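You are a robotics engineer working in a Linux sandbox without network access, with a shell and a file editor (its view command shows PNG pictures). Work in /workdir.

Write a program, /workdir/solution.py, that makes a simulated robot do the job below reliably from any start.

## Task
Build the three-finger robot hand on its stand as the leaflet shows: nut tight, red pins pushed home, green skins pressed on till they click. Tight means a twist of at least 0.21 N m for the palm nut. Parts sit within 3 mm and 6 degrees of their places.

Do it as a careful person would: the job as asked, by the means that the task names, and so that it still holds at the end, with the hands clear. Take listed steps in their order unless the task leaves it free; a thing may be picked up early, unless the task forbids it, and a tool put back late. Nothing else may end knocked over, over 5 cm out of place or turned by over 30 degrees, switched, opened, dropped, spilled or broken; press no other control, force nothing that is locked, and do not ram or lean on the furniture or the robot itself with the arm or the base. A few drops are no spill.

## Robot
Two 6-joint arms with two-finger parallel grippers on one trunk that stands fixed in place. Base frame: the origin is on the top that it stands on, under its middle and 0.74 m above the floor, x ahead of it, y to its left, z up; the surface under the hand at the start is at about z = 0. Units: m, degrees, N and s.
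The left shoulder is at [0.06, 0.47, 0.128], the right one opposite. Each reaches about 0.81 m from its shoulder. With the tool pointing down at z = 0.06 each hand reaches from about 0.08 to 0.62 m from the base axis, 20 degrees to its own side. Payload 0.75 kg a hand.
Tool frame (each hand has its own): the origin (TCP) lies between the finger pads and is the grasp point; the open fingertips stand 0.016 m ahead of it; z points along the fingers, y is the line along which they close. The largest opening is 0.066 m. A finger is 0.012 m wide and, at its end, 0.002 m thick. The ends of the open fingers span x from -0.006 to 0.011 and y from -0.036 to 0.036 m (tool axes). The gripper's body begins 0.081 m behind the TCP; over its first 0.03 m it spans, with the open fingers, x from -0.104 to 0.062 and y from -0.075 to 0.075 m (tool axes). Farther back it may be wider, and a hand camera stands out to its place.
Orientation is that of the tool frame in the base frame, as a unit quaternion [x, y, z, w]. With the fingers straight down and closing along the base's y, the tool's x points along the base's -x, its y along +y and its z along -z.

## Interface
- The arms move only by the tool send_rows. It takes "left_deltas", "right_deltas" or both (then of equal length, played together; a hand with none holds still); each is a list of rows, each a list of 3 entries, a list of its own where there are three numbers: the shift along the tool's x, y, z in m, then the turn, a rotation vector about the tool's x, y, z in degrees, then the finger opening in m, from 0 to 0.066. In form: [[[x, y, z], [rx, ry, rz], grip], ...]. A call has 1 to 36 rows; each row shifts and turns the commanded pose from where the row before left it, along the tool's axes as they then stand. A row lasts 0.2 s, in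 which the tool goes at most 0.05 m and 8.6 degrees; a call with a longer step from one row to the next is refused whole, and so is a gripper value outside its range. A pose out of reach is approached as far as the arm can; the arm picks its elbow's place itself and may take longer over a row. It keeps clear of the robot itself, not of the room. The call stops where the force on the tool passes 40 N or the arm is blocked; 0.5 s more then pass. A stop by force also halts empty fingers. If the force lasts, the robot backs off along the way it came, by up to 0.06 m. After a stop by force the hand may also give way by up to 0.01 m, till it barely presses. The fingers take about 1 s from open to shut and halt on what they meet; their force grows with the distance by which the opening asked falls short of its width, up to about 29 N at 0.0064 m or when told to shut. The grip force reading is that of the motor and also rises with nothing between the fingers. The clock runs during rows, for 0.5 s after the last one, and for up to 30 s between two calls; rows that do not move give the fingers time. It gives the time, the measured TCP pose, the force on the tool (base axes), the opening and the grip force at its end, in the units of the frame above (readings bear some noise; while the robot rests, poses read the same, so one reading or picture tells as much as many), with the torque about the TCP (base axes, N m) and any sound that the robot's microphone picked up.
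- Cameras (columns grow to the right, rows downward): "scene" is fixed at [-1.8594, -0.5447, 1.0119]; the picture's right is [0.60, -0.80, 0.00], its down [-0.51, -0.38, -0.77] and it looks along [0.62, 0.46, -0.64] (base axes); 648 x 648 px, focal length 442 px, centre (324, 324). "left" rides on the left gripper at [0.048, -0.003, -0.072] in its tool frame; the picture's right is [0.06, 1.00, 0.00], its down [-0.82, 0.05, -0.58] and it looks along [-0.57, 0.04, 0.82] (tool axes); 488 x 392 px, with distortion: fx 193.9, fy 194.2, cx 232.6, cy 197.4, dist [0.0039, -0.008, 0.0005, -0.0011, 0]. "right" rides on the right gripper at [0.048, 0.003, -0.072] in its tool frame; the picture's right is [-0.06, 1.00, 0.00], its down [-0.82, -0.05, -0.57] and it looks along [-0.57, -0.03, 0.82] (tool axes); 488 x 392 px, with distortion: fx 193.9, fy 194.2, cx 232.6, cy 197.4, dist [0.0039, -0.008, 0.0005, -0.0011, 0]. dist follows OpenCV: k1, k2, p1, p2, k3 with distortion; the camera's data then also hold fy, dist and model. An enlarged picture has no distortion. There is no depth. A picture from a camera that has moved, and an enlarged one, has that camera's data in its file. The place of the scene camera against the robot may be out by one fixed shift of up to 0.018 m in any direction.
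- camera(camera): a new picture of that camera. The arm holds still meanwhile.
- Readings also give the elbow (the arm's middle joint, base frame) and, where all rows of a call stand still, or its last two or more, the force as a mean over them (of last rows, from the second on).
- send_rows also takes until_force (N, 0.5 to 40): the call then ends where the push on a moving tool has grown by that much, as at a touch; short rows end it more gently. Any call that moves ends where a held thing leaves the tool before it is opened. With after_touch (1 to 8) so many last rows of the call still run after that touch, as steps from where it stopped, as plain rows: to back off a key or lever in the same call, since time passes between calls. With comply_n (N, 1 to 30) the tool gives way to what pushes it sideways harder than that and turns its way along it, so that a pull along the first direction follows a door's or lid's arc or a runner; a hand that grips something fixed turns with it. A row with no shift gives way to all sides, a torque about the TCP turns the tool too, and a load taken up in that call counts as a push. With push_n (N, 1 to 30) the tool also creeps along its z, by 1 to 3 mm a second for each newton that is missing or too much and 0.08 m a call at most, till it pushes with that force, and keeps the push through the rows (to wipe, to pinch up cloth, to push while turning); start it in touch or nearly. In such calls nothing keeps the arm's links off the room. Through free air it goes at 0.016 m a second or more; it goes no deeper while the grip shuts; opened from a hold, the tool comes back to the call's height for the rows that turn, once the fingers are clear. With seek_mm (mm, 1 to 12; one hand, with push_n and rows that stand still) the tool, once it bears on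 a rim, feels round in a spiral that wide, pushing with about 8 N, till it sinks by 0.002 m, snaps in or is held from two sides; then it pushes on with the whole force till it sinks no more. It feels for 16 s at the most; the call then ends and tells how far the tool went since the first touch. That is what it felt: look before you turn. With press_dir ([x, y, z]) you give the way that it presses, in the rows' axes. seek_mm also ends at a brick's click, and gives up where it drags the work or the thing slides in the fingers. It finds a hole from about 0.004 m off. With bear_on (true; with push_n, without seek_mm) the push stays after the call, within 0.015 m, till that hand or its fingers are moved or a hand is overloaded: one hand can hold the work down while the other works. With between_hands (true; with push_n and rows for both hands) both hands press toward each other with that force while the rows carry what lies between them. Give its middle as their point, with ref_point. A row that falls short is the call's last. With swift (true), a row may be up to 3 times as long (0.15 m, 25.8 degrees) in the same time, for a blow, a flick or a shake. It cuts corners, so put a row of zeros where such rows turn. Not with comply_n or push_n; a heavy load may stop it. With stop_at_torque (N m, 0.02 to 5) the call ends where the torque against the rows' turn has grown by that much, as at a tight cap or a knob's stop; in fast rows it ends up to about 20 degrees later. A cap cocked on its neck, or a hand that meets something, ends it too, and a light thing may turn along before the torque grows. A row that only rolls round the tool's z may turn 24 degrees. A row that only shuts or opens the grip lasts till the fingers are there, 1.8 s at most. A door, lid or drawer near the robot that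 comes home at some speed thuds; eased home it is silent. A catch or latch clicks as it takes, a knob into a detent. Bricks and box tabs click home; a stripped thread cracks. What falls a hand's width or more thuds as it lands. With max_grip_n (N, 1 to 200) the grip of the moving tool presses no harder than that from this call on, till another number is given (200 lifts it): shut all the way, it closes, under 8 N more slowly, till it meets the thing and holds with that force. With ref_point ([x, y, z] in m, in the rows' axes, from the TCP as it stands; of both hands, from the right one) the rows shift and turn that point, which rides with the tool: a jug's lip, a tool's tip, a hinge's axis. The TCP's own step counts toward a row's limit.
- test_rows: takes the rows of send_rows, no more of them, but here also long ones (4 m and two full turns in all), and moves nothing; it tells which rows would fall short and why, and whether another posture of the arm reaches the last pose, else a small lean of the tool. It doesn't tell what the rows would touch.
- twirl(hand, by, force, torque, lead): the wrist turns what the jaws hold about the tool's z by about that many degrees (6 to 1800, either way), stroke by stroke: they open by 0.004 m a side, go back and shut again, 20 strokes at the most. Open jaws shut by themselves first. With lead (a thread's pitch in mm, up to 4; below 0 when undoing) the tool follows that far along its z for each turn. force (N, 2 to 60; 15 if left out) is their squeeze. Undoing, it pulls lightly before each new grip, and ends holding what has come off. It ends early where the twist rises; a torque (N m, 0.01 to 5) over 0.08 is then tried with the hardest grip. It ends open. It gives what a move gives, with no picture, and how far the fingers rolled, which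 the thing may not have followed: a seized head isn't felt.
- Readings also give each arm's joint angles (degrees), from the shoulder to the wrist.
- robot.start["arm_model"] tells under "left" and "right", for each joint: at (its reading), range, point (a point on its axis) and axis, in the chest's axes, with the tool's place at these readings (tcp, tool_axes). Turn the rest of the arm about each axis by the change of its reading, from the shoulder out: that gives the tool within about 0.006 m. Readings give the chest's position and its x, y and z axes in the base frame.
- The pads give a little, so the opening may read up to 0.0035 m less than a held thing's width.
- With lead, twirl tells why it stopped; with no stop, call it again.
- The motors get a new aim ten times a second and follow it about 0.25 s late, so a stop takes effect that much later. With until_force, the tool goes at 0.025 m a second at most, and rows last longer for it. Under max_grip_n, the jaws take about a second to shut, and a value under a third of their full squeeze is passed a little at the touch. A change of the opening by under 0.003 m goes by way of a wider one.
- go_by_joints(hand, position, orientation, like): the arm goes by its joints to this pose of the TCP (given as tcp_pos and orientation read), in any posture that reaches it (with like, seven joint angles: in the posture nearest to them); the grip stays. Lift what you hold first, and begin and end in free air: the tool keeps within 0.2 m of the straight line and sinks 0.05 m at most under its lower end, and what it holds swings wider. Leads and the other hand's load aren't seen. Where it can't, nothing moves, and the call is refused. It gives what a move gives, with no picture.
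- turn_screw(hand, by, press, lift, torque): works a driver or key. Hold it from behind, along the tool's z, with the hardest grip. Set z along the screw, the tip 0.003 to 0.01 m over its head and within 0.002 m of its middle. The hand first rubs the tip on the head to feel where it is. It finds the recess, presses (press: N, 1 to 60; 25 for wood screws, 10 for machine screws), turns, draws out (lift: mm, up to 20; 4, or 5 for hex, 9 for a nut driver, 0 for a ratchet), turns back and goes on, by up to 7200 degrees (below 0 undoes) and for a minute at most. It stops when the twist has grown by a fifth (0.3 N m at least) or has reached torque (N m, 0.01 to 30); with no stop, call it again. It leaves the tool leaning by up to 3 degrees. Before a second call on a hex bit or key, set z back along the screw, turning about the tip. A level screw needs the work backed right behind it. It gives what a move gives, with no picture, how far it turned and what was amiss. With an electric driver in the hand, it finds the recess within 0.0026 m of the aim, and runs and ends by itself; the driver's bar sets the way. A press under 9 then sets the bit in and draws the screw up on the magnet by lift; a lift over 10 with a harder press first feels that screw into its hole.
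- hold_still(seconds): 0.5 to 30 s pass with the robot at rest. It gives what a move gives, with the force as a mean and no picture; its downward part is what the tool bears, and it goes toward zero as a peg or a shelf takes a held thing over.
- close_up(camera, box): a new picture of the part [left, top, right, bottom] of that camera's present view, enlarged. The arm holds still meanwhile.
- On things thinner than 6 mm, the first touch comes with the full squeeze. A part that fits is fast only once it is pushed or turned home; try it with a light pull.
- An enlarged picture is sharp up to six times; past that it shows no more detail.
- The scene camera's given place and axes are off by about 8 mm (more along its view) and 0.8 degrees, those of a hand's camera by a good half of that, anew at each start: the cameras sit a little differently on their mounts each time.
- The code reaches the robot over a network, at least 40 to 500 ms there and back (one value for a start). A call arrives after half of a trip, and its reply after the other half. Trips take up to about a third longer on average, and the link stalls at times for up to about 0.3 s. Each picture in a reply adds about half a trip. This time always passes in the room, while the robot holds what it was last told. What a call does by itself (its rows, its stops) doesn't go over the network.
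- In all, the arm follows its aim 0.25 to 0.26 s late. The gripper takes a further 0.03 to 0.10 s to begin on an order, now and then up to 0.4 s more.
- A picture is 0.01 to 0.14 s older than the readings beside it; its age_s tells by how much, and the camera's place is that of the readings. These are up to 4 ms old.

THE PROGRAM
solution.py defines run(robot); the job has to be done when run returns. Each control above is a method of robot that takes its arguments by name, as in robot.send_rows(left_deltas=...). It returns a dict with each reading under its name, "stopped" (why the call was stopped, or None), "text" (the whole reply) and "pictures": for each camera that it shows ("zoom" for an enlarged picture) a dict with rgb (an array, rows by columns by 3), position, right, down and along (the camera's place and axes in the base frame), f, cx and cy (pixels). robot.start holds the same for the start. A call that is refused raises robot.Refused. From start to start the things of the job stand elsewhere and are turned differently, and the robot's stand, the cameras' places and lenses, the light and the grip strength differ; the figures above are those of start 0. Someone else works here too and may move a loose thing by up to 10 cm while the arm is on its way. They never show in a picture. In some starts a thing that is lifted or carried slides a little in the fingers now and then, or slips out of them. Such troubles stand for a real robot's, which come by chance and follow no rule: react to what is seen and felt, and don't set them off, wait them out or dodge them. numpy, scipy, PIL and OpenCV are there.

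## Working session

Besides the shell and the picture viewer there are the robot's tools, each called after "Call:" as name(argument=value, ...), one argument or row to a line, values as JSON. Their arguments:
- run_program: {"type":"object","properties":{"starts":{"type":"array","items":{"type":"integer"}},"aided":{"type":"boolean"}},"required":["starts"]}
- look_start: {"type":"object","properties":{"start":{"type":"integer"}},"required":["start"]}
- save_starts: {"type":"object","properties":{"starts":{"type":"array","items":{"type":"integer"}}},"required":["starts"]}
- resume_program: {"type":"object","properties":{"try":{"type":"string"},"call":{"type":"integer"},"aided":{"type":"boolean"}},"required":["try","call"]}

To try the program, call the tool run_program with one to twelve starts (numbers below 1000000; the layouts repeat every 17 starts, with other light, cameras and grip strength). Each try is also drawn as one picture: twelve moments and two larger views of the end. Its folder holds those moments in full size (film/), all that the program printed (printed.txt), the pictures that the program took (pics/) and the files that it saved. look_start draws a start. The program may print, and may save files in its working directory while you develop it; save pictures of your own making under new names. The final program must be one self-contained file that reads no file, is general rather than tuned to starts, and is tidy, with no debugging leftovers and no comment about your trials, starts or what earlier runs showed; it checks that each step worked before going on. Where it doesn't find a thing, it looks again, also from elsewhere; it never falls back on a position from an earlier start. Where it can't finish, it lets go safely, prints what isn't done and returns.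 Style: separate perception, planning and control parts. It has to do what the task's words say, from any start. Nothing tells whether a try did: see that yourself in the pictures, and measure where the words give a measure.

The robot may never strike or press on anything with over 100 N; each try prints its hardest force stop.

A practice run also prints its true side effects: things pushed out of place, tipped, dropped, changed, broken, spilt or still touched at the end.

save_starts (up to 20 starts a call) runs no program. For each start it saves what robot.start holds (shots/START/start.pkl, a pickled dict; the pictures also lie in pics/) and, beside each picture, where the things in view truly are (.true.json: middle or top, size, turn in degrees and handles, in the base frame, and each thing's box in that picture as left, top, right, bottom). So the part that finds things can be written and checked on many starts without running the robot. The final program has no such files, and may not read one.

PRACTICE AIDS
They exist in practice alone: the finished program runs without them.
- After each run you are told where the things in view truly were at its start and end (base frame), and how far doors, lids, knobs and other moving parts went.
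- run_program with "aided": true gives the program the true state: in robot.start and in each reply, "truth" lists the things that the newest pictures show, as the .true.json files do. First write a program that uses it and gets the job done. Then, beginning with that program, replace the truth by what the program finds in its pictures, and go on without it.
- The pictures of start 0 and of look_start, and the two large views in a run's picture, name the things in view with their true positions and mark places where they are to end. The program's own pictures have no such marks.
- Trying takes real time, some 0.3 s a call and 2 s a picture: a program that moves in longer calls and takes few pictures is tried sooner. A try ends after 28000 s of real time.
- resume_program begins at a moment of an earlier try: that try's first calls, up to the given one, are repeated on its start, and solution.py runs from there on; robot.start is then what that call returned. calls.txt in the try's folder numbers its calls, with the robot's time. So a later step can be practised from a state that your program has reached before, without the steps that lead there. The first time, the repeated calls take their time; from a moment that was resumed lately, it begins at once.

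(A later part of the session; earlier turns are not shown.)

```bash
cd /workdir && cat src/c_vision.py src/d_eye.py
```

```text
# ======================================================================================
# Perception: pictures and fitting shapes to them
# ======================================================================================

class Picture:
    """One undistorted picture of a hand camera."""

    def __init__(self, data):
        rgb = np.ascontiguousarray(data["rgb"])
        self.f = float(data["f"])
        self.centre = np.array([data["cx"], data["cy"]], float) - 0.5
        if data.get("dist") is not None:
            lens = np.array([[self.f, 0, self.centre[0]], [0, data.get("fy", self.f), self.centre[1]], [0, 0, 1]])
            ideal = np.array([[self.f, 0, self.centre[0]], [0, self.f, self.centre[1]], [0, 0, 1]])
            maps = cv2.initUndistortRectifyMap(lens, np.array(data["dist"], float), None, ideal, rgb.shape[1::-1], cv2.CV_32F)
            rgb = cv2.remap(rgb, *maps, cv2.INTER_CUBIC, borderMode=cv2.BORDER_REPLICATE)
        self.rgb = rgb
        self.size = np.array(rgb.shape[1::-1])
        self.tones = cv2.GaussianBlur(np.sqrt(rgb.astype(np.float32) + 12) * 16, (0, 0), 0.7)
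        self.grain = max(float(np.median(np.linalg.norm(np.diff(self.tones, axis=1), axis=2))), 0.25)

    def project(self, points):
        return self.centre + self.f * points[..., :2] / np.maximum(points[..., 2:], 1.0)

    def rays(self, pixels):
        pixels = (np.asarray(pixels, float) - self.centre) / self.f
        return np.concatenate([pixels, np.ones_like(pixels[..., :1])], axis=-1)

    def holds(self, pixels, margin=3):
        return ((pixels > margin) & (pixels < self.size - 1 - margin)).all(axis=-1)

    def sample(self, image, pixels):
        pixels = np.asarray(pixels, np.float32)
        return cv2.remap(image, pixels[..., 0], pixels[..., 1], cv2.INTER_LINEAR, borderMode=cv2.BORDER_REPLICATE)

    def tinted(self, hue):
        """1 where the picture has this strong colour, else 0."""
        hsv = cv2.cvtColor(cv2.GaussianBlur(self.rgb.astype(np.float32) / 255, (0, 0), 1.0), cv2.COLOR_RGB2HSV)
        return ((np.abs(wrap(hsv[..., 0] - hue)) < 17) & (hsv[..., 1] > 0.42) & (hsv[..., 2] > 0.08)).astype(np.uint8)

    def contrast(self, pixels, normals, reach):
        """How strong an edge lies across each normal, in grains, at whole pixels up to the reach."""
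        steps = np.arange(-reach - 1, reach + 2)
        line = pixels[:, None] + normals[:, None] * steps[None, :, None]
        along = (normals[:, ::-1] * (1, -1))[:, None]
        tones = sum(self.sample(self.tones, line + along * side) for side in (-1.5, 0, 1.5)) / 3
        return np.linalg.norm(tones[:, 2:] - tones[:, :-2], axis=2) / (2 * self.grain)

    def crossings(self, pixels, normals, reach):
        """The edges along each normal: their distances and how far each can be trusted."""
        strength = self.contrast(pixels, normals, reach + 1)
        before, here, after = strength[:, :-2], strength[:, 1:-1], strength[:, 2:]
        peak = (here >= before) & (here > after)
        distance = np.arange(-reach, reach + 1) + 0.5 * (before - after) / np.minimum(before - 2 * here + after, -1e-6)
        trust = np.clip((here - 1.0) / 2.5, 0, 1) * np.sqrt(here / np.maximum(here.max(1, keepdims=True), 1e-6))
        return distance, np.where(peak, trust, 0)


def visible_edges(shape, pose, blockers=()):
    """Edge points and tangents of the posed shape that the camera sees, in the shape's frame."""
    points, tangents = shape.edges(inverse(pose)[:3, 3])
    seen = carry(pose, points)
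    keep = (seen[:, 2] > 15) & (np.abs(seen[:, :2]) < 1.4 * seen[:, 2:]).all(1)
    for other, other_pose in blockers:
        back = inverse(other_pose)
        keep[keep] = ~other.hides(carry(back, seen[keep]), back[:3, 3], grown=0.4)
    return points[keep], tangents[keep]


def edges_in(picture, pose, points, tangents):
    """Those edge points that lie in the picture, with their pixels and normals there."""
    seen = carry(pose, points)
    pixels = picture.project(seen)
    along = picture.project(seen + 0.1 * tangents @ pose[:3, :3].T) - pixels
    keep = picture.holds(pixels) & (np.linalg.norm(along, axis=1) > 0.012 * picture.f / seen[:, 2])
    return points[keep], pixels[keep], unit(along[keep])[:, ::-1] * (1, -1)


class Fit:
    """A shape's pose in the camera's frame, with the share of its edges that the pictures bear out."""

    def __init__(self, pose, score=0.0, count=0, doubt=None):
        self.pose, self.score, self.count, self.doubt = pose, score, count, doubt

    def evidence(self):
        """How unlikely it is that so many edges fit by chance."""
        return (self.score - 0.35) * np.sqrt(self.count)


def colour_share(kind, pose, picture):
    """How much of a posed part shows its colour where it should."""
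    hue, bottom, top = kind.colour
    points, middle = kind.shape.surface(), np.array([0, 0, (bottom + top) / 2])
    points = points[(points[:, 2] > bottom) & (points[:, 2] < top)]
    points = points[~kind.shape.hides(points, inverse(pose)[:3, 3])]
    pixels = picture.project(carry(pose, middle + 0.85 * (points - middle)))
    return picture.sample(picture.tinted(hue), pixels[None]).mean() if len(points) else 0.0


def fit_shape(shape, guess, picture, leeway, reaches, about=None, blockers=(), start=None):
    """Moves a shape onto the edges in a picture, seeking them within each reach in turn.

    leeway: how far the guess may be out, along and about the axes of the frame `about`.
    """
    about = guess if about is None else about
    local = inverse(about) @ guess
    state = np.zeros(6) if start is None else offset_of(inverse(about) @ start @ inverse(local))
    stiffness = np.diag(1 / np.square(np.asarray(leeway, float)))
    pose = about @ frame(state[:3], state[3:]) @ local
    for reach in reaches:
        points, pixels, normals = edges_in(picture, pose, *visible_edges(shape, pose, blockers))
        if len(points) < 12:
            return Fit(pose)
        distance, trust = picture.crossings(pixels, normals, reach)
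        for width in np.linspace(0.6, 0.35, 4) * reach:
            seen = carry(pose, points)
            errors = distance - ((picture.project(seen) - pixels) * normals).sum(1)[:, None]
            weights = trust * np.exp(-0.5 * np.square(errors / width))
            best = (np.arange(len(points)), weights.argmax(1))
            error, weight = errors[best], weights[best] / (2.0 * width) ** 2
            slope = np.c_[normals, -(normals * seen[:, :2]).sum(1) / seen[:, 2]] * picture.f / seen[:, 2:]
            slope, arm = slope @ about[:3, :3], carry(inverse(about), seen) - state[:3]
            jacobian = np.c_[slope, np.radians(np.cross(arm, slope))]
            system = stiffness + jacobian.T @ (jacobian * weight[:, None])
            state = state + np.linalg.solve(system, jacobian.T @ (weight * error) - stiffness @ state)
            pose = about @ frame(state[:3], state[3:]) @ local
    agreed = np.minimum(2 * trust[best], 1) * (np.abs(error) < 1.0)
    return Fit(pose, agreed.mean(), len(agreed), np.linalg.inv(system))


def fits_from(starts, shape, guess, picture, leeways, about, blockers):
    """Fits from each start under each leeway; a later, looser leeway has to fit clearly better to score as much."""
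    for rank, leeway in enumerate(np.atleast_2d(leeways)):
        reaches = [reach for reach in (24, 16, 9, 6, 4, 2, 2) if reach <= max(4 * leeway[3:5].max(), 9)]
        for start in starts:
            fit = fit_shape(shape, guess, picture, leeway, reaches, about, blockers, start)
            fit.score -= 0.04 * rank
            yield fit


def polish(shape, fit, picture, camera, blockers, rounds=16):
    """The best fit that turns up when this one is shaken out of its rut again and again."""
    random = np.random.default_rng(0)
    for _ in range(rounds):
        middle = inverse(camera) @ shape.middle(camera @ fit.pose)
        shaken = shift(*unit(middle[:3, 3]) * random.normal(0, 8)) @ middle @ frame(turn=random.normal(0, 6, 3))
        other = fit_shape(shape, shaken @ inverse(middle) @ fit.pose, picture, (6, 6, 8, 8, 8, 8), (9, 6, 4, 2, 2), shaken, blockers)
        if other.evidence() > fit.evidence() and carry(camera @ other.pose, shape.surface())[:, 2].min() > -5:
            fit = other
    return fit


def slide_onto(shape, guess, picture, reach, blockers=(), tries=3):
    """Poses at which the shape, slid across the picture by up to reach pixels, lies best on its edges."""
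    points, pixels, normals = edges_in(picture, guess, *visible_edges(shape, guess, blockers))
    if len(points) < 12:
        return [guess]
    every = max(1, len(points) // 400)
    pixels, normals = pixels[::every], normals[::every]
    span = int(reach * 1.42) + 2
    strength = np.clip((picture.contrast(pixels, normals, span) - 1.0) / 4, 0, 1).astype(np.float32)
    strength = cv2.GaussianBlur(strength, (7, 1), 1.5)
    grid = np.stack(np.meshgrid(*[np.arange(-reach, reach + 1)] * 2), axis=-1)
    index = np.rint(grid.reshape(-1, 2) @ normals.T).astype(int) + span
    votes = strength[np.arange(len(pixels)), index].mean(1).reshape(grid.shape[:2]).astype(np.float32)
    peaks = np.argwhere(votes >= cv2.dilate(votes, np.ones((7, 7))))
    peaks = sorted(peaks, key=lambda peak: -votes[tuple(peak)])[:tries]
    depth = carry(guess, points)[:, 2].mean()
    return [shift(*(grid[tuple(peak)] * depth / picture.f)) @ guess for peak in peaks
            if votes[tuple(peak)] > 0.7 * votes[tuple(peaks[0])]]


def edge_maps(picture, slack):
    """For eight directions, how near each pixel lies to an edge that runs across that direction."""
    dx, dy = (cv2.Sobel(picture.tones, cv2.CV_32F, *order, scale=0.125) for order in ((1, 0), (0, 1)))
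    xx, xy, yy = (dx * dx).sum(2), (dx * dy).sum(2), (dy * dy).sum(2)
    direction = 0.5 * np.arctan2(2 * xy, xx - yy)
    strength = np.clip((np.sqrt(xx + yy) / picture.grain - 1.0) / 4, 0, 1)
    disc = cv2.getStructuringElement(cv2.MORPH_ELLIPSE, (2 * slack - 1, 2 * slack - 1))
    maps = []
    for angle in np.arange(8) * np.pi / 8:
        aligned = strength * np.clip((np.cos(2 * (direction - angle)) - 0.6) / 0.25, 0, 1)
        near = cv2.GaussianBlur(cv2.dilate(aligned.astype(np.float32), disc), (0, 0), 0.6 * slack)
        maps.append(np.pad(near - 0.7 * cv2.blur(near, (12 * slack + 1,) * 2), 1))
    return np.array(maps)


def unexplained(picture, camera, height, blockers):
    """The pixels where the blockers neither show an edge nor hide what stands this high over the bench."""
    free = np.ones(picture.size[::-1], np.uint8)
    pixels = np.stack(np.meshgrid(*[np.arange(2, n, 4) for n in picture.size]), axis=-1)
    rays = picture.rays(pixels).reshape(-1, 3)
    level = rays * ((camera[2, 3] - height) / np.maximum(-rays @ camera[2, :3], 0.1))[:, None]
    for other, pose in blockers:
        hidden = other.hides(carry(inverse(pose), level), inverse(pose)[:3, 3], grown=1.0)
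        free &= cv2.resize(hidden.reshape(pixels.shape[:2]).astype(np.uint8), tuple(picture.size)) == 0
        seen = carry(pose, visible_edges(other, pose)[0])
        for pixel, depth in zip(picture.project(seen), seen[:, 2]):
            cv2.circle(free, tuple(np.rint(pixel).astype(int).tolist()), int(2 + 1.5 * picture.f / depth), 0, -1)
    return free


def scan_for(shape, poses, camera, picture, reach, blockers=(), slack=3, colour=()):
    """The places for a shape that rests in one of these poses, slid over the bench by up to reach; best first."""
    back, found = inverse(camera), []
    free = unexplained(picture, camera, carry(poses[0], shape.surface())[:, 2].min() + 12, blockers)
    step = slack * carry(back, poses[0][:3, 3])[2] / picture.f
    if colour:
        patches = cv2.morphologyEx(picture.tinted(colour[0]) & free, cv2.MORPH_OPEN, np.ones((2 * slack - 1,) * 2))
        beside = cv2.distanceTransform(1 - patches, cv2.DIST_L2, 3) * np.float32(step / slack)
    maps = edge_maps(picture, slack) * np.pad(free, 1)
    line = np.arange(-int(reach / step), int(reach / step) + 1) * step
    slides = np.stack(np.meshgrid(line, line, [0.0]), axis=-1)[:, :, 0]
    for pose in poses:
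        points, tangents = shape.edges(inverse(back @ pose)[:3, 3])
        every = max(1, len(points) // (250 if len(poses) < 20 else 70))
        seen, tangents = carry(back @ pose, points[::every]), tangents[::every] @ (back @ pose)[:3, :3].T
        along = picture.project(seen + 0.1 * tangents) - picture.project(seen)
        sector = np.rint(np.arctan2(-along[:, 0], along[:, 1]) * 8 / np.pi).astype(int) % 8
        votes = np.ones(slides.shape[:2], np.float32)
        if colour:
            votes *= picture.sample(beside, picture.project(carry(back, slides + carry(pose, (0, 0, np.mean(colour[1:])))))) < 6
        moved = seen.astype(np.float32) + (slides[votes > 0] @ back[:3, :3].T).astype(np.float32)[:, None]
        pixels = np.clip(picture.project(moved) + 1.5, 0, picture.size + 1).astype(int)
        votes[votes > 0] = maps[sector, pixels[..., 1], pixels[..., 0]].mean(1) * np.sqrt(len(points))
        peaks = np.argwhere((votes > 0) & (votes >= cv2.dilate(votes, np.ones((5, 5)))))
        found += [(votes[i, j], shift(*slides[i, j]) @ pose) for i, j in peaks[np.argsort(-votes[tuple(peaks.T)])[:5]]]
    return [pose for _, pose in sorted(found, key=lambda entry: -entry[0])]


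def distinct(shape, poses, apart, count):
    """The first so many poses that are apart from those before them, by a distance or by an angle."""
    kept, middle = [], np.r_[shape.middle(np.eye(4))[:3, 3], 1]
    for pose in poses:
        if len(kept) < count and all(np.linalg.norm((pose - other) @ middle) > apart[0]
                                     or np.linalg.norm(turn_of(inverse(other) @ pose)) > apart[1] for other in kept):
            kept.append(pose)
    return kept


def find_mount(picture, gap, nominal):
    """Where the camera truly sits on the hand, from the outlines of the dark fingers in its picture."""
    outlines, tool = make_finger_outlines(gap), inverse(nominal)
    points, pixels, normals = edges_in(picture, tool, *visible_edges(outlines, tool))
    inside = np.c_[np.full(len(points), 1.0), np.sign(points[:, 1]) * (gap / 2 + 6), np.zeros(len(points))]
    normals *= np.sign(((pixels - picture.project(carry(tool, inside))) * normals).sum(1, keepdims=True))
    shifts = np.stack(np.meshgrid(*[np.arange(-n, n + 0.1, 1.0) for n in (9, 9, 18)]), axis=-1).reshape(-1, 3)
    pixels = picture.project(carry(tool, points)[None] + shifts[:, None])
    light = np.log(cv2.GaussianBlur(picture.rgb.astype(np.float32).mean(2), (0, 0), 1.0) + 10)
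    step = picture.sample(light, pixels + 2 * normals) - picture.sample(light, pixels - 2 * normals)
    guess = shift(*shifts[np.clip(step, -0.3, 1.0).mean(1).argmax()]) @ tool
    return inverse(fit_shape(outlines, guess, picture, (3, 3, 3, 0.3, 0.3, 0.3), (3, 2, 2)).pose)


# ======================================================================================
# Perception: where the hand truly is, and where things are against it
# ======================================================================================

IN_SLOT = (6, 6, 0.7, 0.3, 0.3, 3)     # the leeway of a part in its place in the kit,
LEVEL = (6, 6, 4, 0.4, 0.4, 8)          # of one that rests on some level face,
ASKEW = (6, 6, 5, 6, 6, 8)              # and of one that leans on something


class Calibration:
    """A Kalman filter over the joints' offsets, the fingers' place on the wrist and one landmark's pose."""

    LANDMARK = slice(12, 18)

    def __init__(self, linkage):
        self.linkage = linkage
        self.state = np.zeros(18)
        self.doubt = np.diag(np.square([0.5, 0.7, 1.0, 2.5, 2.5, 2.5, 1.5, 1.5, 1.5, 0.6, 0.6, 0.6] + [1.0] * 6))
        self.anchor, self.joints = np.eye(4), None

    def tool(self, joints, state=None):
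        state = self.state if state is None else state
        return self.linkage.pose(joints + state[:6]) @ frame(state[6:9], state[9:12])

    def joints_for(self, goal, near=None):
        goal = goal @ inverse(frame(self.state[6:9], self.state[9:12]))
        joints = self.linkage.posture(goal) if near is None else self.linkage.solve(goal, near + self.state[:6])
        return None if joints is None else joints - self.state[:6]

    def landmark(self, state=None):
        state = self.state if state is None else state
        return self.anchor @ frame(state[12:15], state[15:18])

    def adopt(self, pose):
        """Begins with a new landmark, of which it is known only that it rests level on the bench."""
        self.anchor, self.joints = shift(*pose[:2, 3]) @ spin(z=heading(pose)), None
        self.state[self.LANDMARK] = self.doubt[self.LANDMARK] = self.doubt[:, self.LANDMARK] = 0
        self.doubt[self.LANDMARK, self.LANDMARK] = np.diag(np.square([50, 50, 1.2, 0.2, 0.2, 20]))

    def learn(self, joints, mount, fit):
        """Takes in a sighting of the landmark, unless it shows that the landmark has been moved."""
        def misfit(state):
            return offset_of(inverse(self.landmark(state)) @ self.tool(joints, state) @ mount @ fit.pose)

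        if self.joints is not None:
            travel = np.linalg.norm(joints - self.joints)
            drift = np.array([0.1, 0.1, 0.1, 0.02, 0.02, 0.04]) * np.sqrt(0.5 + travel / 4)
            self.doubt[self.LANDMARK, self.LANDMARK] += np.diag(np.square(drift))
        self.joints, prior = joints, self.state.copy()
        noise = fit.doubt + np.diag(np.square([0.12, 0.12, 0.15, 0.06, 0.06, 0.06]))
        for _ in range(3):
            error = misfit(self.state)
            slope = np.array([misfit(self.state + 1e-3 * axis) - error for axis in np.eye(18)]).T / 1e-3
            error, weights = error + slope @ (prior - self.state), np.linalg.inv(slope @ self.doubt @ slope.T + noise)
            gain = self.doubt @ slope.T @ weights
            self.state = prior - gain @ error
        if error @ weights @ error > 150:
            self.state = prior
            return False
        self.doubt -= gain @ slope @ self.doubt
        self.doubt = (self.doubt + self.doubt.T) / 2
        return True


class Eye:
    """The camera of one hand."""

    def __init__(self, robot, arm):
        self.robot, self.arm = robot, arm
        data = robot.start["pictures"][arm.side]
        nominal = np.eye(4)
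        nominal[:3, :3] = Rotation.from_matrix(np.array([data["right"], data["down"], data["along"]]).T).as_matrix()
        nominal[:3, 3] = np.array(data["position"]) * 1000
        self.lens = Picture(data)
        self.mount = find_mount(self.lens, arm.gap, inverse(arm.pose) @ nominal)

    @property
    def pose(self):
        return self.arm.pose @ self.mount

    def fingers(self):
        return make_fingers(round(self.arm.gap, 1)), inverse(self.mount)

    def take(self, points, margin=6.0, detail=12.0):
        """An enlarged picture round these points of the camera's frame."""
        size = self.lens.size
        pixels = np.clip(self.lens.project(points), 0, size)
        scale = self.lens.f / np.median(points[:, 2])
        low, high = pixels.min(0) - margin * scale, pixels.max(0) + margin * scale
        span = size * np.clip(max(*((high - low) / size), scale / detail), 1 / 6, 1)
        corner = np.clip((low + high - span) / 2, 0, size - span)
        box = [int(round(value)) for value in (*corner, *(corner + span))]
        return Picture(self.robot.close_up(camera=self.arm.side, box=box)["pictures"]["zoom"])

    def overview(self, shape, pose, reach):
        """A picture of all the places to which a shape may have slid from this pose."""
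        corners = np.array([(x, y, 0) for x in (-reach, reach) for y in (-reach, reach)])
        points = (carry(pose, shape.surface())[::20, None] + corners).reshape(-1, 3)
        return self.take(carry(inverse(self.pose), points))

    def search(self, shape, poses, reach, blockers=()):
        """Finds a landmark anywhere within reach of the first pose; blockers are in the camera's frame."""
        picture, back = self.overview(shape, poses[0], reach), inverse(self.pose)
        fits = [fit_shape(shape, back @ pose, picture, (20, 20, 10, 3, 3, 6), (10, 7, 5, 3, 2), blockers=blockers)
                for pose in scan_for(shape, poses, self.pose, picture, reach, blockers)[:5]]
        return max(fits, key=lambda fit: fit.score * np.sqrt(fit.count), default=Fit(back @ poses[0]))

    def spot(self, kind, place, reach, blockers):
        """Finds a loose part anywhere within reach of a place, by a close look at the likeliest spots."""
        shape, best = kind.shape, Fit(np.eye(4))
        poses = [shift(*place) @ pose for pose in restings(kind, kind.tilts[:3])]
        found = scan_for(shape, poses, self.pose, self.overview(shape, shift(*place), reach), reach, blockers, 2, kind.colour)
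        for likely in distinct(shape, found, (22, 360), 4):
            best = max(best, self.make_out(kind, (*shape.middle(likely)[:2, 3], place[2]), blockers), key=Fit.evidence)
            if best.score > 0.75:
                break
        return best

    def make_out(self, kind, place, blockers):
        """How a loose part lies at about this place."""
        shape, camera, back, fits = kind.shape, self.pose, inverse(self.pose), [Fit(np.eye(4))]
        size = kind.top - kind.foot
        picture = self.take(carry(back @ shift(*place), slab((-size / 2, size / 2), (-size / 2, size / 2), (0, 25))), 12, shape.detail)
        poses = [shift(*place) @ pose for pose in restings(kind, kind.tilts)]
        for pose in distinct(shape, scan_for(shape, poses, camera, picture, 18, blockers, 4, kind.colour), (5, 15), 16):
            fits += fits_from([None], shape, back @ pose, picture, (LEVEL, ASKEW), back @ shape.middle(pose), blockers)
        fits.sort(key=Fit.evidence, reverse=True)
        if fits[0].score < 0.8:
            fits += [polish(shape, fit, picture, camera, blockers) for fit in fits[:3] if fit.count]
        for fit in fits * bool(kind.colour):
            fit.score += 0.3 * (colour_share(kind, fit.pose, picture) - fit.score)
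        return max(fits, key=Fit.evidence)

    def sight(self, shape, pose, leeway, blockers=(), reach=12.0, about=None, guesses=(), lowest=-np.inf):
        """Fits a shape that is expected at this pose in the camera's frame or at other guesses, give or take reach.

        lowest: how far along its own z it can at the least be from that pose.
        """
        points = carry(pose, visible_edges(shape, pose, blockers)[0])
        points = points[self.lens.holds(self.lens.project(points))]
        if len(points) < 12:
            return Fit(pose)
        picture = self.take(points, max(reach / 2, 3), shape.detail)
        pixels = int(reach * picture.f / np.median(points[:, 2]))
        starts = [start for guess in (pose, *guesses) for start in slide_onto(shape, guess, picture, pixels, blockers)]
        fits = [fit for fit in fits_from(starts, shape, pose, picture, leeway, about, blockers)
                if (inverse(pose) @ fit.pose)[2, 3] > lowest]
        return max(fits, key=lambda fit: fit.score, default=Fit(pose))
```

```bash
cd /workdir && cat src/d_plan.py; cat src/e_control.py | head -150
```

```text
# ======================================================================================
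# Planning: grasps and ways
# ======================================================================================

PIN_SHORT = 8.0     # how far short of home a pin is let go, to be pushed the rest of the way
OPEN = 66.0


def pointing_down(yaw, pitch=0.0):
    """The tool's turn when its camera faces this way and its fingers lean that far the same way."""
    return spin(z=yaw) @ spin(y=180 - pitch)


def raised(pose, height):
    return shift(z=height) @ pose


class Approach:
    """The straight way along which one point of the hand comes to its goal; the axis points back from there."""

    def __init__(self, tool, point, axis=(0, 0, 1)):
        self.tool, self.point, self.axis = tool, np.asarray(point, float), np.asarray(axis, float)

    def at(self, gap):
        return shift(*self.axis * gap) @ self.tool

    def miss(self, pose):
        """How far the point still has to go with the hand in this pose, and how far it is beside the way."""
        miss = carry(pose, self.point) - carry(self.tool, self.point)
        return miss @ self.axis, np.linalg.norm(np.cross(miss, self.axis))

    def aside(self, step):
        """One of the ways on a spiral round this one, turned a little as well."""
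        goal, size = carry(self.tool, self.point), np.sqrt(step)
        across = carry(frame(turn=137.5 * step * self.axis), unit(np.cross(self.axis, (1, 1, 1))))
        moved = frame(goal + 0.25 * size * across, 0.22 * size * np.sin(2 * step) * self.axis)
        return Approach(moved @ shift(*-goal) @ self.tool, self.point, self.axis)


class Clutter:
    """The things on the bench, of which the hand has to keep clear."""

    def __init__(self, shape):
        self.shape, self.points = shape, shape.surface()[::2]

    def room(self, tool, solids, points):
        return min(solids.clearance(carry(inverse(tool), self.points)), self.shape.clearance(carry(tool, points)))

    def body_cost(self, tool):
        """0 when the gripper's body is well clear with the tool in this pose, above 100 when it is not clear."""
        room = self.room(tool, GRIPPER, BODY)
        return 100.0 * (room < 4) + max(0, 16 - room) / 3

    def crowding(self, tool, gap):
        """The same for the whole hand, whose fingers may brush against something."""
        room = self.room(tool, make_fingers(round(gap)), slab((-2, 8), (-gap / 2, gap / 2), [TIPS]))
        return self.body_cost(tool) + 2 * max(0, 2 - room) + 8 * max(0, -1 - room)


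def mast_room(tool):
    """How far the gripper's body stays from the mast and the leaflet."""
    return SURROUNDINGS.clearance(carry(tool, BODY))


def base_room(arm, tool, gap):
    """How far the fingers stay from the base of their own arm."""
    points = carry(tool, finger_points(gap))
    return np.maximum(np.linalg.norm(points[:, :2] - arm.linkage.points[0, :2], axis=1) - 110, points[:, 2] - 88).min()


def route(start, goal, height, berth, roll):
    """Positions of the tool, a row each, and the share of its turn: up, round the mast at this distance, and down."""
    ends = np.array([start[:3, 3], goal[:3, 3]])
    radii, angles = np.linalg.norm(ends[:, :2], axis=1), np.arctan2(ends[:, 1], ends[:, 0])
    wide = roll > 30 or abs(angles[1] - angles[0]) > 0.6
    swing, heights = np.maximum(radii, berth if wide else berth - 165), np.maximum(ends[:, 2], height)
    stops = np.array([(radii[0], angles[0], ends[0, 2], 0), (radii[0], angles[0], heights[0], 0),
                      (swing[0], angles[0], heights[0], 0), (swing[1], angles[1], heights[1], 1),
                      (radii[1], angles[1], heights[1], 1), (radii[1], angles[1], ends[1, 2], 1)])
    rows = []
    for one, other in zip(stops, stops[1:]):
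        change = np.abs(other - one)
        length = np.linalg.norm(change[:3] * (1, swing.max(), 1))
        count = int(np.ceil(max(length / 22, change[3] * roll / 5.5) - 1e-6))
        shares = np.arange(1, count + 1) / max(count, 1)
        for radius, angle, z, share in one + (shares - np.sin(2 * np.pi * shares) / 20)[:, None] * (other - one):
            rows.append(((radius * np.cos(angle), radius * np.sin(angle), z), share))
    return rows or [(ends[1], 1.0)]


def strain(arm, tool, gap=40.0):
    """How awkward a pose of the tool is for the arm: 0 when easy, above 100 when it cannot be had."""
    joints = arm.calibration.joints_for(tool)
    if joints is None:
        return 1000.0
    room, stretch, mast = arm.linkage.room(joints), arm.linkage.stretch(joints), mast_room(tool)
    base = min(base_room(arm, pose, gap) for pose in (tool, arm.linkage.pose(joints)))
    bend, floor = joints[4], carry(tool, BODY)[:, 2].min()
    barred = room < 4 or stretch > 0.985 or mast < 3 or base < 1 or bend < 15 or floor < 14
    return (100.0 * barred + max(0, 20 - room) / 4 + max(0, stretch - 0.89) * 70 + max(0, 25 - mast) / 4
            + max(0, 10 - base) / 1.5 + max(0, 30 - bend) / 5 + max(0, 25 - floor) / 5)


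def viewpoint(arm, target, distance, aside=0.0, slant=0.0):
    """A pose from which the camera sees the target clear of the fingers, at about this slant."""
    shoulder = arm.linkage.points[0]
    ahead = np.degrees(np.arctan2(*(target - shoulder)[1::-1]))
    poses = [(abs(pitch - slant) / 10 + abs(turn) / 30,
              shift(*target) @ pointing_down(ahead + aside + turn, pitch) @ shift(-28, 0, 72 - distance))
             for pitch in (0, 10, 20, 30, 40) for turn in range(-100, 101, 25)]
    return min(poses, key=lambda entry: entry[0] + strain(arm, entry[1]))[1]


def has_toppled(kind, resting):
    return kind is not PIN and lean(resting) > 45


def grasps(kind, resting):
    """The ways to hold a part, as (cost, the tool's pose in the part's frame, the width between the fingers)."""
    if kind is PIN:
        head = inverse(resting) @ shift(*carry(resting, (0, 0, 7))) @ spin(z=heading(resting @ spin(y=90)))
        ways = ((0, 0, 18), (0.5, 0, 14), (2, 0, 10), (3, 180, -16), (3.5, 180, -12), (5, 180, -8))
        return [(cost + roll ** 2 / 120, head @ spin(x=roll) @ shift(z=abs(roll) / 20 - 3) @ pointing_down(yaw, pitch)
                 @ shift(-PAD, 0, -TIPS), kind.width) for roll in (0, 10, -10, 16, -16, 22, -22) for cost, yaw, pitch in ways]
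    across, depth = 0.0 if kind is NUT else PAD, 0.0
    if has_toppled(kind, resting):      # the hand leans one way to take it, and the other way to stand it up
        up, across, depth = np.degrees(np.arctan2(resting[2, 1], resting[2, 0])), PAD, 4.0
        up = 90 * round(up / 90) if kind.turns else up
        ways = [(abs(tilt - 40) / 10, up + 90 + 90 * sense, sense * (lean(resting) - tilt))
                for tilt in range(0, 60, 7) for sense in (1, -1)]
    elif kind is COVER:                 # with one window straight ahead, the camera sees through all three
        ways = [(abs(pitch) / 4 + yaw % 120 / 6, yaw, pitch) for yaw in range(0, 360, 60) for pitch in (0, 7, -7, 14, -14)]
    else:
        pitches = (0,) if kind is NUT else (0, 10, -10, 20, -20, 30)
        ways = [(abs(pitch) / 8, yaw, pitch) for yaw in range(0, 360, 90 if kind.turns else 30) for pitch in pitches]
    return [(cost, shift(z=kind.tips + depth) @ pointing_down(yaw, pitch) @ shift(-across, 0, depth - TIPS),
             21.85 if kind in (KNUCKLE, LINK) and yaw % 180 else kind.width) for cost, yaw, pitch in ways]


def seatings(kind, seat, held):
    """The poses in which a part that is held so may go onto its seat."""
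    if kind is PIN:
        up, level = -held[2, :3], seat[2, :3]
        upright = np.degrees(np.arctan2(level[1], level[0]) - np.arctan2(up[1], up[0]))
        return [seat @ spin(z=upright + turn) for turn in range(-40, 41, 5)]
    return [seat @ spin(z=turn) for turn in kind.turns or range(0, 360, 15)]


def hovering(kind, seat, skyline):
    """Where a part waits, clear of all that is built, before it goes onto its seat."""
    if kind is PIN:
        return raised(seat @ shift(z=kind.plunge + 9), 25)
    return raised(seat, max(skyline + 10 - seat[2, 3] - kind.foot, kind.plunge + 15))


def best_seating(arm, kind, seat, clutter, skyline, held):
    """Of those poses, the easiest for the arm, with its cost."""
    fingers = finger_points(kind.width + kind.release - 1, 4)

    def cost(pose):
        tool = pose @ inverse(held)
        reach = max(strain(arm, tool), strain(arm, hovering(kind, pose, skyline) @ inverse(held)))
        if reach >= 100:
            return reach
        room = clutter.shape.clearance(carry(pose @ shift(z=PIN_SHORT * (kind is PIN)) @ inverse(held), fingers))
        crowding, tilt = clutter.body_cost(tool) + 2 * max(0, (1 if kind is COVER else 5) - room), 180 - lean(tool)
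        leaning = tilt / 40 + max(0, tilt - 30) / 5 + 100 * (kind is NUT and tilt > 8)
        return reach + crowding + leaning + abs(wrap(heading(tool) - 180)) / 120

    return min(((cost(pose), pose) for pose in seatings(kind, seat, held)), key=lambda entry: entry[0])


def best_setting_down(arm, kind, slot, clutter, held):
    """Of the poses in which a held part can be set down in its slot, the easiest for the arm, with its cost."""
    def cost(pose):
        tool = pose @ inverse(held)
        reach = max(strain(arm, raised(tool, height)) for height in (0, 45))
        return reach + clutter.crowding(tool, kind.width + kind.release) + abs(wrap(heading(tool) - 180)) / 120

    return min(((cost(pose), pose) for pose in seatings(kind, slot, held)), key=lambda entry: entry[0])


def best_laying_down(arm, stand, clutter):
    """A pose of the tool, leaning as it does now, over a free part of the bench beside the stand."""
    leaning, side = frame(turn=turn_of(arm.pose)), np.sign(arm.linkage.points[0, 1])
    poses = [shift(stand[0, 3] + x, stand[1, 3] + side * y, 30) @ spin(z=turn) @ leaning
             for x, y in ((90, 120), (100, 170), (60, 130)) for turn in range(0, 360, 30)]
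    return min(poses, key=lambda tool: strain(arm, tool) + clutter.crowding(tool, OPEN))


def choose_grasp(arm, part, resting, clutter, onward):
    """The grasp that suits the place where the part rests and, by the cost that onward gives, the next one."""
    options, best, least = [], None, 100
    for cost, grasp, width in grasps(part.kind, resting):
        tool, gap = resting @ grasp, width + part.kind.spare
        cost += max(strain(arm, raised(tool, height), gap) for height in (0, 60))
        cost += clutter.crowding(tool, gap) + abs(wrap(heading(tool) - 180)) / 180
        cost += 6 * sum(np.abs(turn_of(inverse(other) @ grasp)).max() < 3 for other in part.tried)
        options.append((cost, grasp, width))
    for cost, grasp, width in sorted(options, key=lambda entry: entry[0]):
        if cost < least:
            further, state = onward(inverse(grasp))
            if cost + further < least:
                best, least = (grasp, width, state), cost + further
    if best is None:
        raise Trouble("no grasp is within reach")
    return best


def stroke_ends(arm):
    """How far the hand can turn back and on about its own axis, clear of the mast and of the joint's ends."""
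    def free(angle):
        return abs(arm.joints[5] + angle * arm.linkage.handedness) < 165 and mast_room(arm.pose @ spin(z=angle)) > 10

    back = on = 0
    while free(back - 5):
        back -= 5
    while free(on + 5):
        on += 5
    return back, on


# ======================================================================================
# Control: one arm with its soft, sticky joints
# ======================================================================================

STIFFNESS = np.array([43, 265, 227, 78, 37, 10.4])      # of the joints, in N m a radian


class Trouble(Exception):
    """A step did not work."""


class Linkage:
    """The kinematics of one arm, in the terms of its own readings."""

    def __init__(self, start, side):
        model = start["arm_model"][side]
        self.used = [i for i, axis in enumerate(model["axis"]) if np.linalg.norm(axis) > 0.5]
        chest = np.eye(4)
        chest[:3, :3], chest[:3, 3] = np.array(start["chest axes"]).T, np.array(start["chest position"]) * 1000
        self.home = np.array(model["at"])[self.used]
        self.limits = np.array(model["range"])[self.used]
        self.points = carry(chest, np.array(model["point"])[self.used] * 1000)
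        self.axes = unit(np.array(model["axis"])[self.used] @ chest[:3, :3].T)
        self.tool = chest @ frame(np.array(model["tcp"]) * 1000,
                                  Rotation.from_matrix(np.array(model["tool_axes"]).T).as_rotvec(degrees=True))
        self.handedness = np.sign(self.axes[5] @ self.tool[:3, 2])

    def _chain(self, joints):
        pose, points, axes = np.eye(4), [], []
        for point, axis, angle in zip(self.points, self.axes, joints - self.home):
            points.append(carry(pose, point))
            axes.append(pose[:3, :3] @ axis)
            step = frame(turn=axis * angle)
            step[:3, 3] = point - step[:3, :3] @ point
            pose = pose @ step
        return pose @ self.tool, np.array(points), np.array(axes)

    def pose(self, joints):
        return self._chain(joints)[0]

    def jacobian(self, joints):
        pose, points, axes = self._chain(joints)
        return np.vstack([np.radians(np.cross(axes, pose[:3, 3] - points)).T, axes.T])

    def solve(self, goal, near):
        """The joint angles for a pose, found from a posture near it."""
        joints = np.array(near, float)
        for _ in range(60):
            pose, points, axes = self._chain(joints)
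            error = np.r_[goal[:3, 3] - pose[:3, 3], turn_of(goal @ inverse(pose))]
            if np.abs(error).max() < 1e-4:
                return joints
            jacobian = np.vstack([np.radians(np.cross(axes, pose[:3, 3] - points)).T, axes.T])
            step = np.linalg.solve(jacobian.T @ jacobian + 1e-4 * np.eye(6), jacobian.T @ error)
            joints += step * min(1.0, 20 / np.abs(step).max())
        return None

    def posture(self, goal):
        """The elbow-up joint angles for a pose that points roughly down, or None."""
        sense = self.axes[0, 2]
        azimuth = np.degrees(np.arctan2(*(goal[:2, 3] - self.points[0, :2])[::-1]))
        joints = np.array([sense * azimuth, 0, 100, 0, 80, 0.0])
        upright = self.pose(joints)
        joints[5] = self.handedness * heading(inverse(upright) @ goal)
        joints = self.solve(goal, joints)
        return None if joints is None else wrap(joints)

    def stretch(self, joints):
        """The distance from shoulder to wrist, as a share of the longest."""
        shoulder, elbow, _, wrist = self._chain(joints)[1][1:5]
        return np.linalg.norm(wrist - shoulder) / (np.linalg.norm(elbow - shoulder) + np.linalg.norm(wrist - elbow))

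    def drawn_in(self, pose):
        """The pose itself, or else leaning outward as far as it takes for the wrist to be within reach."""
        shoulder, elbow, _, wrist = self.points[1:5]
        longest = np.linalg.norm(elbow - shoulder) + np.linalg.norm(wrist - elbow)
        wrist, pose = carry(inverse(self.tool), wrist), pose.copy()
        step = frame(turn=0.25 * unit(np.cross(pose[:3, 3] - shoulder, (0, 0, 1))))[:3, :3]
        for _ in range(160):
            if np.linalg.norm(carry(pose, wrist) - shoulder) < 0.986 * longest:
                break
            pose[:3, :3] = step @ pose[:3, :3]
        return pose

    def reach(self, joints):
        """How far out from the shoulder the wrist is."""
        points = self._chain(joints)[1]
        return np.linalg.norm((points[4] - points[1])[:2])

    def room(self, joints):
        """How far the posture stays from the nearest end stop."""
        if joints is None:
            return -180.0
        return np.minimum(joints - self.limits[:, 0], self.limits[:, 1] - joints).min()


class Friction:
    """How far each joint's command has to lead it before it breaks loose; learnt from where moves end."""

    def __init__(self, linkage):
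        self.linkage = linkage
        self.scale = np.ones(6)
        self.doubt = np.tile(np.diag([0.2 ** 2, 0.2 ** 2]), (6, 1, 1))      # of each joint's command and scale

    def sag(self, joints):
        """The lead that makes up for the arm's weight."""
        return np.array([0, (105 - self.linkage.reach(joints)) / 290, -0.37, 0, 0, 0])

    def band(self, joints):
        return self.scale * (0.15, 0.3 + self.linkage.reach(joints) / 555, 0.42, 0.1, 0.2, 0.18)

    def lose_track(self):
        self.doubt[:, 0, 1] = self.doubt[:, 1, 0] = 0
        self.doubt[:, 0, 0] = 0.3 ** 2

    def learn(self, joints, travel, way, lead):
        """After a free move that pulled joints this way with this lead: how far the command is out."""
        usual, error = self.band(joints) / self.scale, np.zeros(6)
        scatter = np.square(np.linalg.pinv(self.linkage.jacobian(joints))) @ np.square([0.55] * 3 + [0.1] * 3)
        self.doubt += np.diag([0.02 + 0.002 * travel, 0.005 + 0.0003 * travel]) ** 2
        for j in np.flatnonzero(way):
            slope = np.array([1.0, way[j] * usual[j]])
            gain = self.doubt[j] @ slope / (slope @ self.doubt[j] @ slope + scatter[j] + 0.06 ** 2)
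            error[j], growth = gain * (lead[j] - way[j] * usual[j] * self.scale[j])
            self.scale[j] = np.clip(self.scale[j] + growth, 0.5, 2.0)
            self.doubt[j] -= np.outer(gain, slope @ self.doubt[j])
        return error


class Arm:
    """Moves one hand. Its poses are true ones: the readings mended by the calibration."""

    def __init__(self, robot, side):
        self.robot, self.side = robot, side
        self.linkage = Linkage(robot.start, side)
        self.calibration = Calibration(self.linkage)
        self.friction = Friction(self.linkage)
        self.heard = []
        self.read(robot.start)
        self.command = self.joints + 0.75 * self.friction.sag(self.joints)
        self.opening = min(self.gap, OPEN)

    def read(self, reply):
        self.reply = reply
        pose = np.eye(4)
        pose[:3, :3] = Rotation.from_quat(reply[self.side + "_orientation"]).as_matrix()
        pose[:3, 3] = np.array(reply[self.side + "_tcp_pos"]) * 1000
        rough = np.array(reply[self.side + "_joint angles"])[self.linkage.used]
```

```bash
cd /workdir && sed -n 151,400p src/e_control.py
```

```text
        exact = self.linkage.solve(pose, rough)
        self.joints = rough if exact is None else exact
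        self.gap = reply[self.side + "_finger_gap"] * 1000
        self.force = np.array(reply[self.side + "_force"])
        self.heard += [reply["heard"]] if reply.get("heard") else []
        self.twist = np.array(reply[self.side + "_torque"]) @ pose[:3, 2]
        return reply

    @property
    def pose(self):
        return self.calibration.tool(self.joints)

    def send(self, commands, **options):
        """Plays commanded postures, a row each, from the command that stands."""
        poses = [self.linkage.pose(joints) for joints in [self.command] + list(commands)]
        steps = []
        for one, other in zip(poses, poses[1:]):
            step = offset_of(inverse(one) @ other)
            count = int(max(np.linalg.norm(step[:3]) / 45, np.linalg.norm(step[3:]) / 8)) + 1
            stops = [frame(share * step[:3], share * step[3:]) for share in np.linspace(0, 1, count + 1)]
            steps += [offset_of(inverse(last) @ stop).round(5) for last, stop in zip(stops, stops[1:])]
        return self.send_steps(steps, commands[-1], **options)

    def send_steps(self, steps, command, **options):
        """Plays steps of the tool that lead to this commanded posture; tells whether all of them ran."""
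        rows = [[(step[:3] / 1000).tolist(), step[3:].tolist(), self.opening / 1000] for step in steps]
        for first in range(0, len(rows), 36):
            try:
                reply = self.read(self.robot.send_rows(**{self.side + "_deltas": rows[first:first + 36]}, **options))
            except self.robot.Refused as refusal:
                raise Trouble(f"a move was refused: {refusal}")
            if reply["stopped"]:
                self.start_afresh()
                return False
        self.command = command
        return True

    def start_afresh(self):
        """After a stop the robot takes the pose that it has as its command."""
        self.command = self.joints.copy()
        self.friction.lose_track()

    def relax(self):
        """Takes off whatever force the command still puts on the hand."""
        self.send([self.joints + self.friction.sag(self.joints)] * 3)

    def grip(self, opening):
        self.opening = float(np.clip(opening, 0, OPEN))
        self.send([self.command])

    def play(self, path, free=True, ease=True, load=np.zeros(6)):
        """Follows postures with the command leading by the friction; with ease it ends with the joints slack."""
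        friction, before = self.friction, self.joints
        last, way, commands = before, np.zeros(6), []
        for row, joints in enumerate(path, 1):
            moving = np.abs(joints - last) > 0.06
            way, last = np.where(moving, np.sign(joints - last), way), np.where(moving, joints, last)
            commands.append(joints + friction.sag(joints) + way * friction.band(joints) + load * row / len(path))
        pace = np.abs(path[-1] - ([before] * 3 + list(path))[-4]).max()
        slack = [path[-1] + friction.sag(path[-1])] * ease
        if not self.send(commands + commands[-1:] * int(np.clip(2 + pace / 1.5, 2, 7)) + slack):
            raise Trouble(f"a move was stopped: {self.reply['stopped']}")
        if free:
            if np.abs(path[-1] - self.joints).max() > 4:
                self.start_afresh()
                raise Trouble("a move fell short")
            moved = self.joints - before
            slid = (np.abs(moved) > 0.3) | (way * (path[-1] - self.joints) > 0.3)
            lead = commands[-1] - self.joints - friction.sag(self.joints)
            self.command = self.command - friction.learn(self.joints, np.abs(moved).max(), way * slid, lead)

    def posture_for(self, pose, near):
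        joints = self.calibration.joints_for(self.linkage.drawn_in(pose), near)
        if self.linkage.room(joints) < 1:
            raise Trouble("a pose is out of the arm's reach")
        return joints

    def path_through(self, poses, speed):
        """Postures, a row each, along straight lines through these poses."""
        path, pose = [self.joints], self.pose
        for goal in poses:
            step = offset_of(inverse(pose) @ goal)
            count = int(max(np.linalg.norm(step[:3]) / (0.2 * speed), np.linalg.norm(step[3:]) / 6)) + 1
            for share in np.arange(1, count + 1) / count:
                path.append(self.posture_for(pose @ frame(share * step[:3], share * step[3:]), path[-1]))
            pose = goal
        return path[1:]

    def move(self, *poses, speed=80.0, **options):
        self.play(self.path_through(poses, speed), **options)

    def path_round(self, goal, height, berth):
        """Postures, a row each, to a distant pose; none if they pass an end stop."""
        end, path = self.posture_for(goal, None), []
        for position, share in route(self.pose, goal, height, berth, np.abs(end - self.joints)[3:].max()):
            joints = self.joints + share * (end - self.joints)
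            pose = self.calibration.tool(joints)
            pose[:3, 3] = position
            path.append(self.calibration.joints_for(self.linkage.drawn_in(pose), joints))
        return path if min(map(self.linkage.room, path)) > 1 else []

    def travel(self, goal, height):
        """Goes to a distant pose, at this height at least and clear of the mast and the leaflet."""
        needed = min(6, mast_room(self.pose) - 2, mast_room(goal) - 2)
        for berth, higher in ((165, 0), (210, 0), (250, 0), (165, 80), (230, 80)):
            path = self.path_round(goal, height + higher, berth)
            if path and min(mast_room(self.calibration.tool(joints)) for joints in path) > needed:
                return self.play(path)
        raise Trouble("there is no clear way for the arm")

    def roll(self, angle, pace, rest=2, **options):
        """Turns the last joint alone, clockwise as the tool points, by this many degrees a row."""
        count, command = max(1, int(np.ceil(abs(angle) / pace))), self.command.copy()
        command[5] += angle * self.linkage.handedness
        return self.send_steps(np.outer([angle / count] * count + [0.0] * rest, np.eye(6)[5]), command, **options)

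    # ---- along an approach; a gap is what is left of it ----

    def left_of(self, way):
        return way.miss(self.pose)[0]

    def settle(self, way, gap, within, **options):
        """Nudges the hand till it is at this gap and that near the way, asking less each time."""
        for slack in np.linspace(1, 3, 11):
            along, beside = way.miss(self.pose)
            if beside < within * slack and abs(along - gap) < 1.2 * slack:
                break
            self.move(way.at(gap), speed=40, **options)

    def lower(self, way, goal):
        """Goes on in short steps, and so with a light force, as long as the hand follows; gives the gap."""
        aimed = gap = self.left_of(way)
        while aimed > goal and gap < aimed + 2.3:
            aimed = max(gap - 7, goal)
            self.move(way.at(aimed), speed=12, free=False, ease=False)
            gap = self.left_of(way)
        return gap

    def peck(self, way, rim, steps):
        """Starts what is held into a hole whose rim is at this gap; on the rim it lifts and tries a little aside.

        Gives the way on which it went in, or None.
        """
        for step in steps:
            beside = way.aside(step)
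            self.settle(beside, rim + 3, 0.7)
            if self.lower(beside, max(rim - 10, 0)) < 0.8 * rim - 1:
                return beside
            self.move(Approach(self.pose, way.point, way.axis).at(rim + 3 - self.left_of(way)), speed=30, free=False)
        return None

    def press(self, way, goal, force):
        """Goes on towards this gap and presses with a force, which stays on; gives the gap."""
        jacobian = self.linkage.jacobian(self.joints)
        levers = np.degrees(jacobian[:3].T) + np.cross(jacobian[3:].T, self.pose[:3, :3] @ way.point)
        load = np.degrees(levers @ way.axis * -force / 1000 / STIFFNESS)
        path = self.path_through([way.at(goal)], 15)
        self.play(path + path[-1:] * (4 - len(path)), free=False, ease=False, load=load)
        return self.left_of(way)
```

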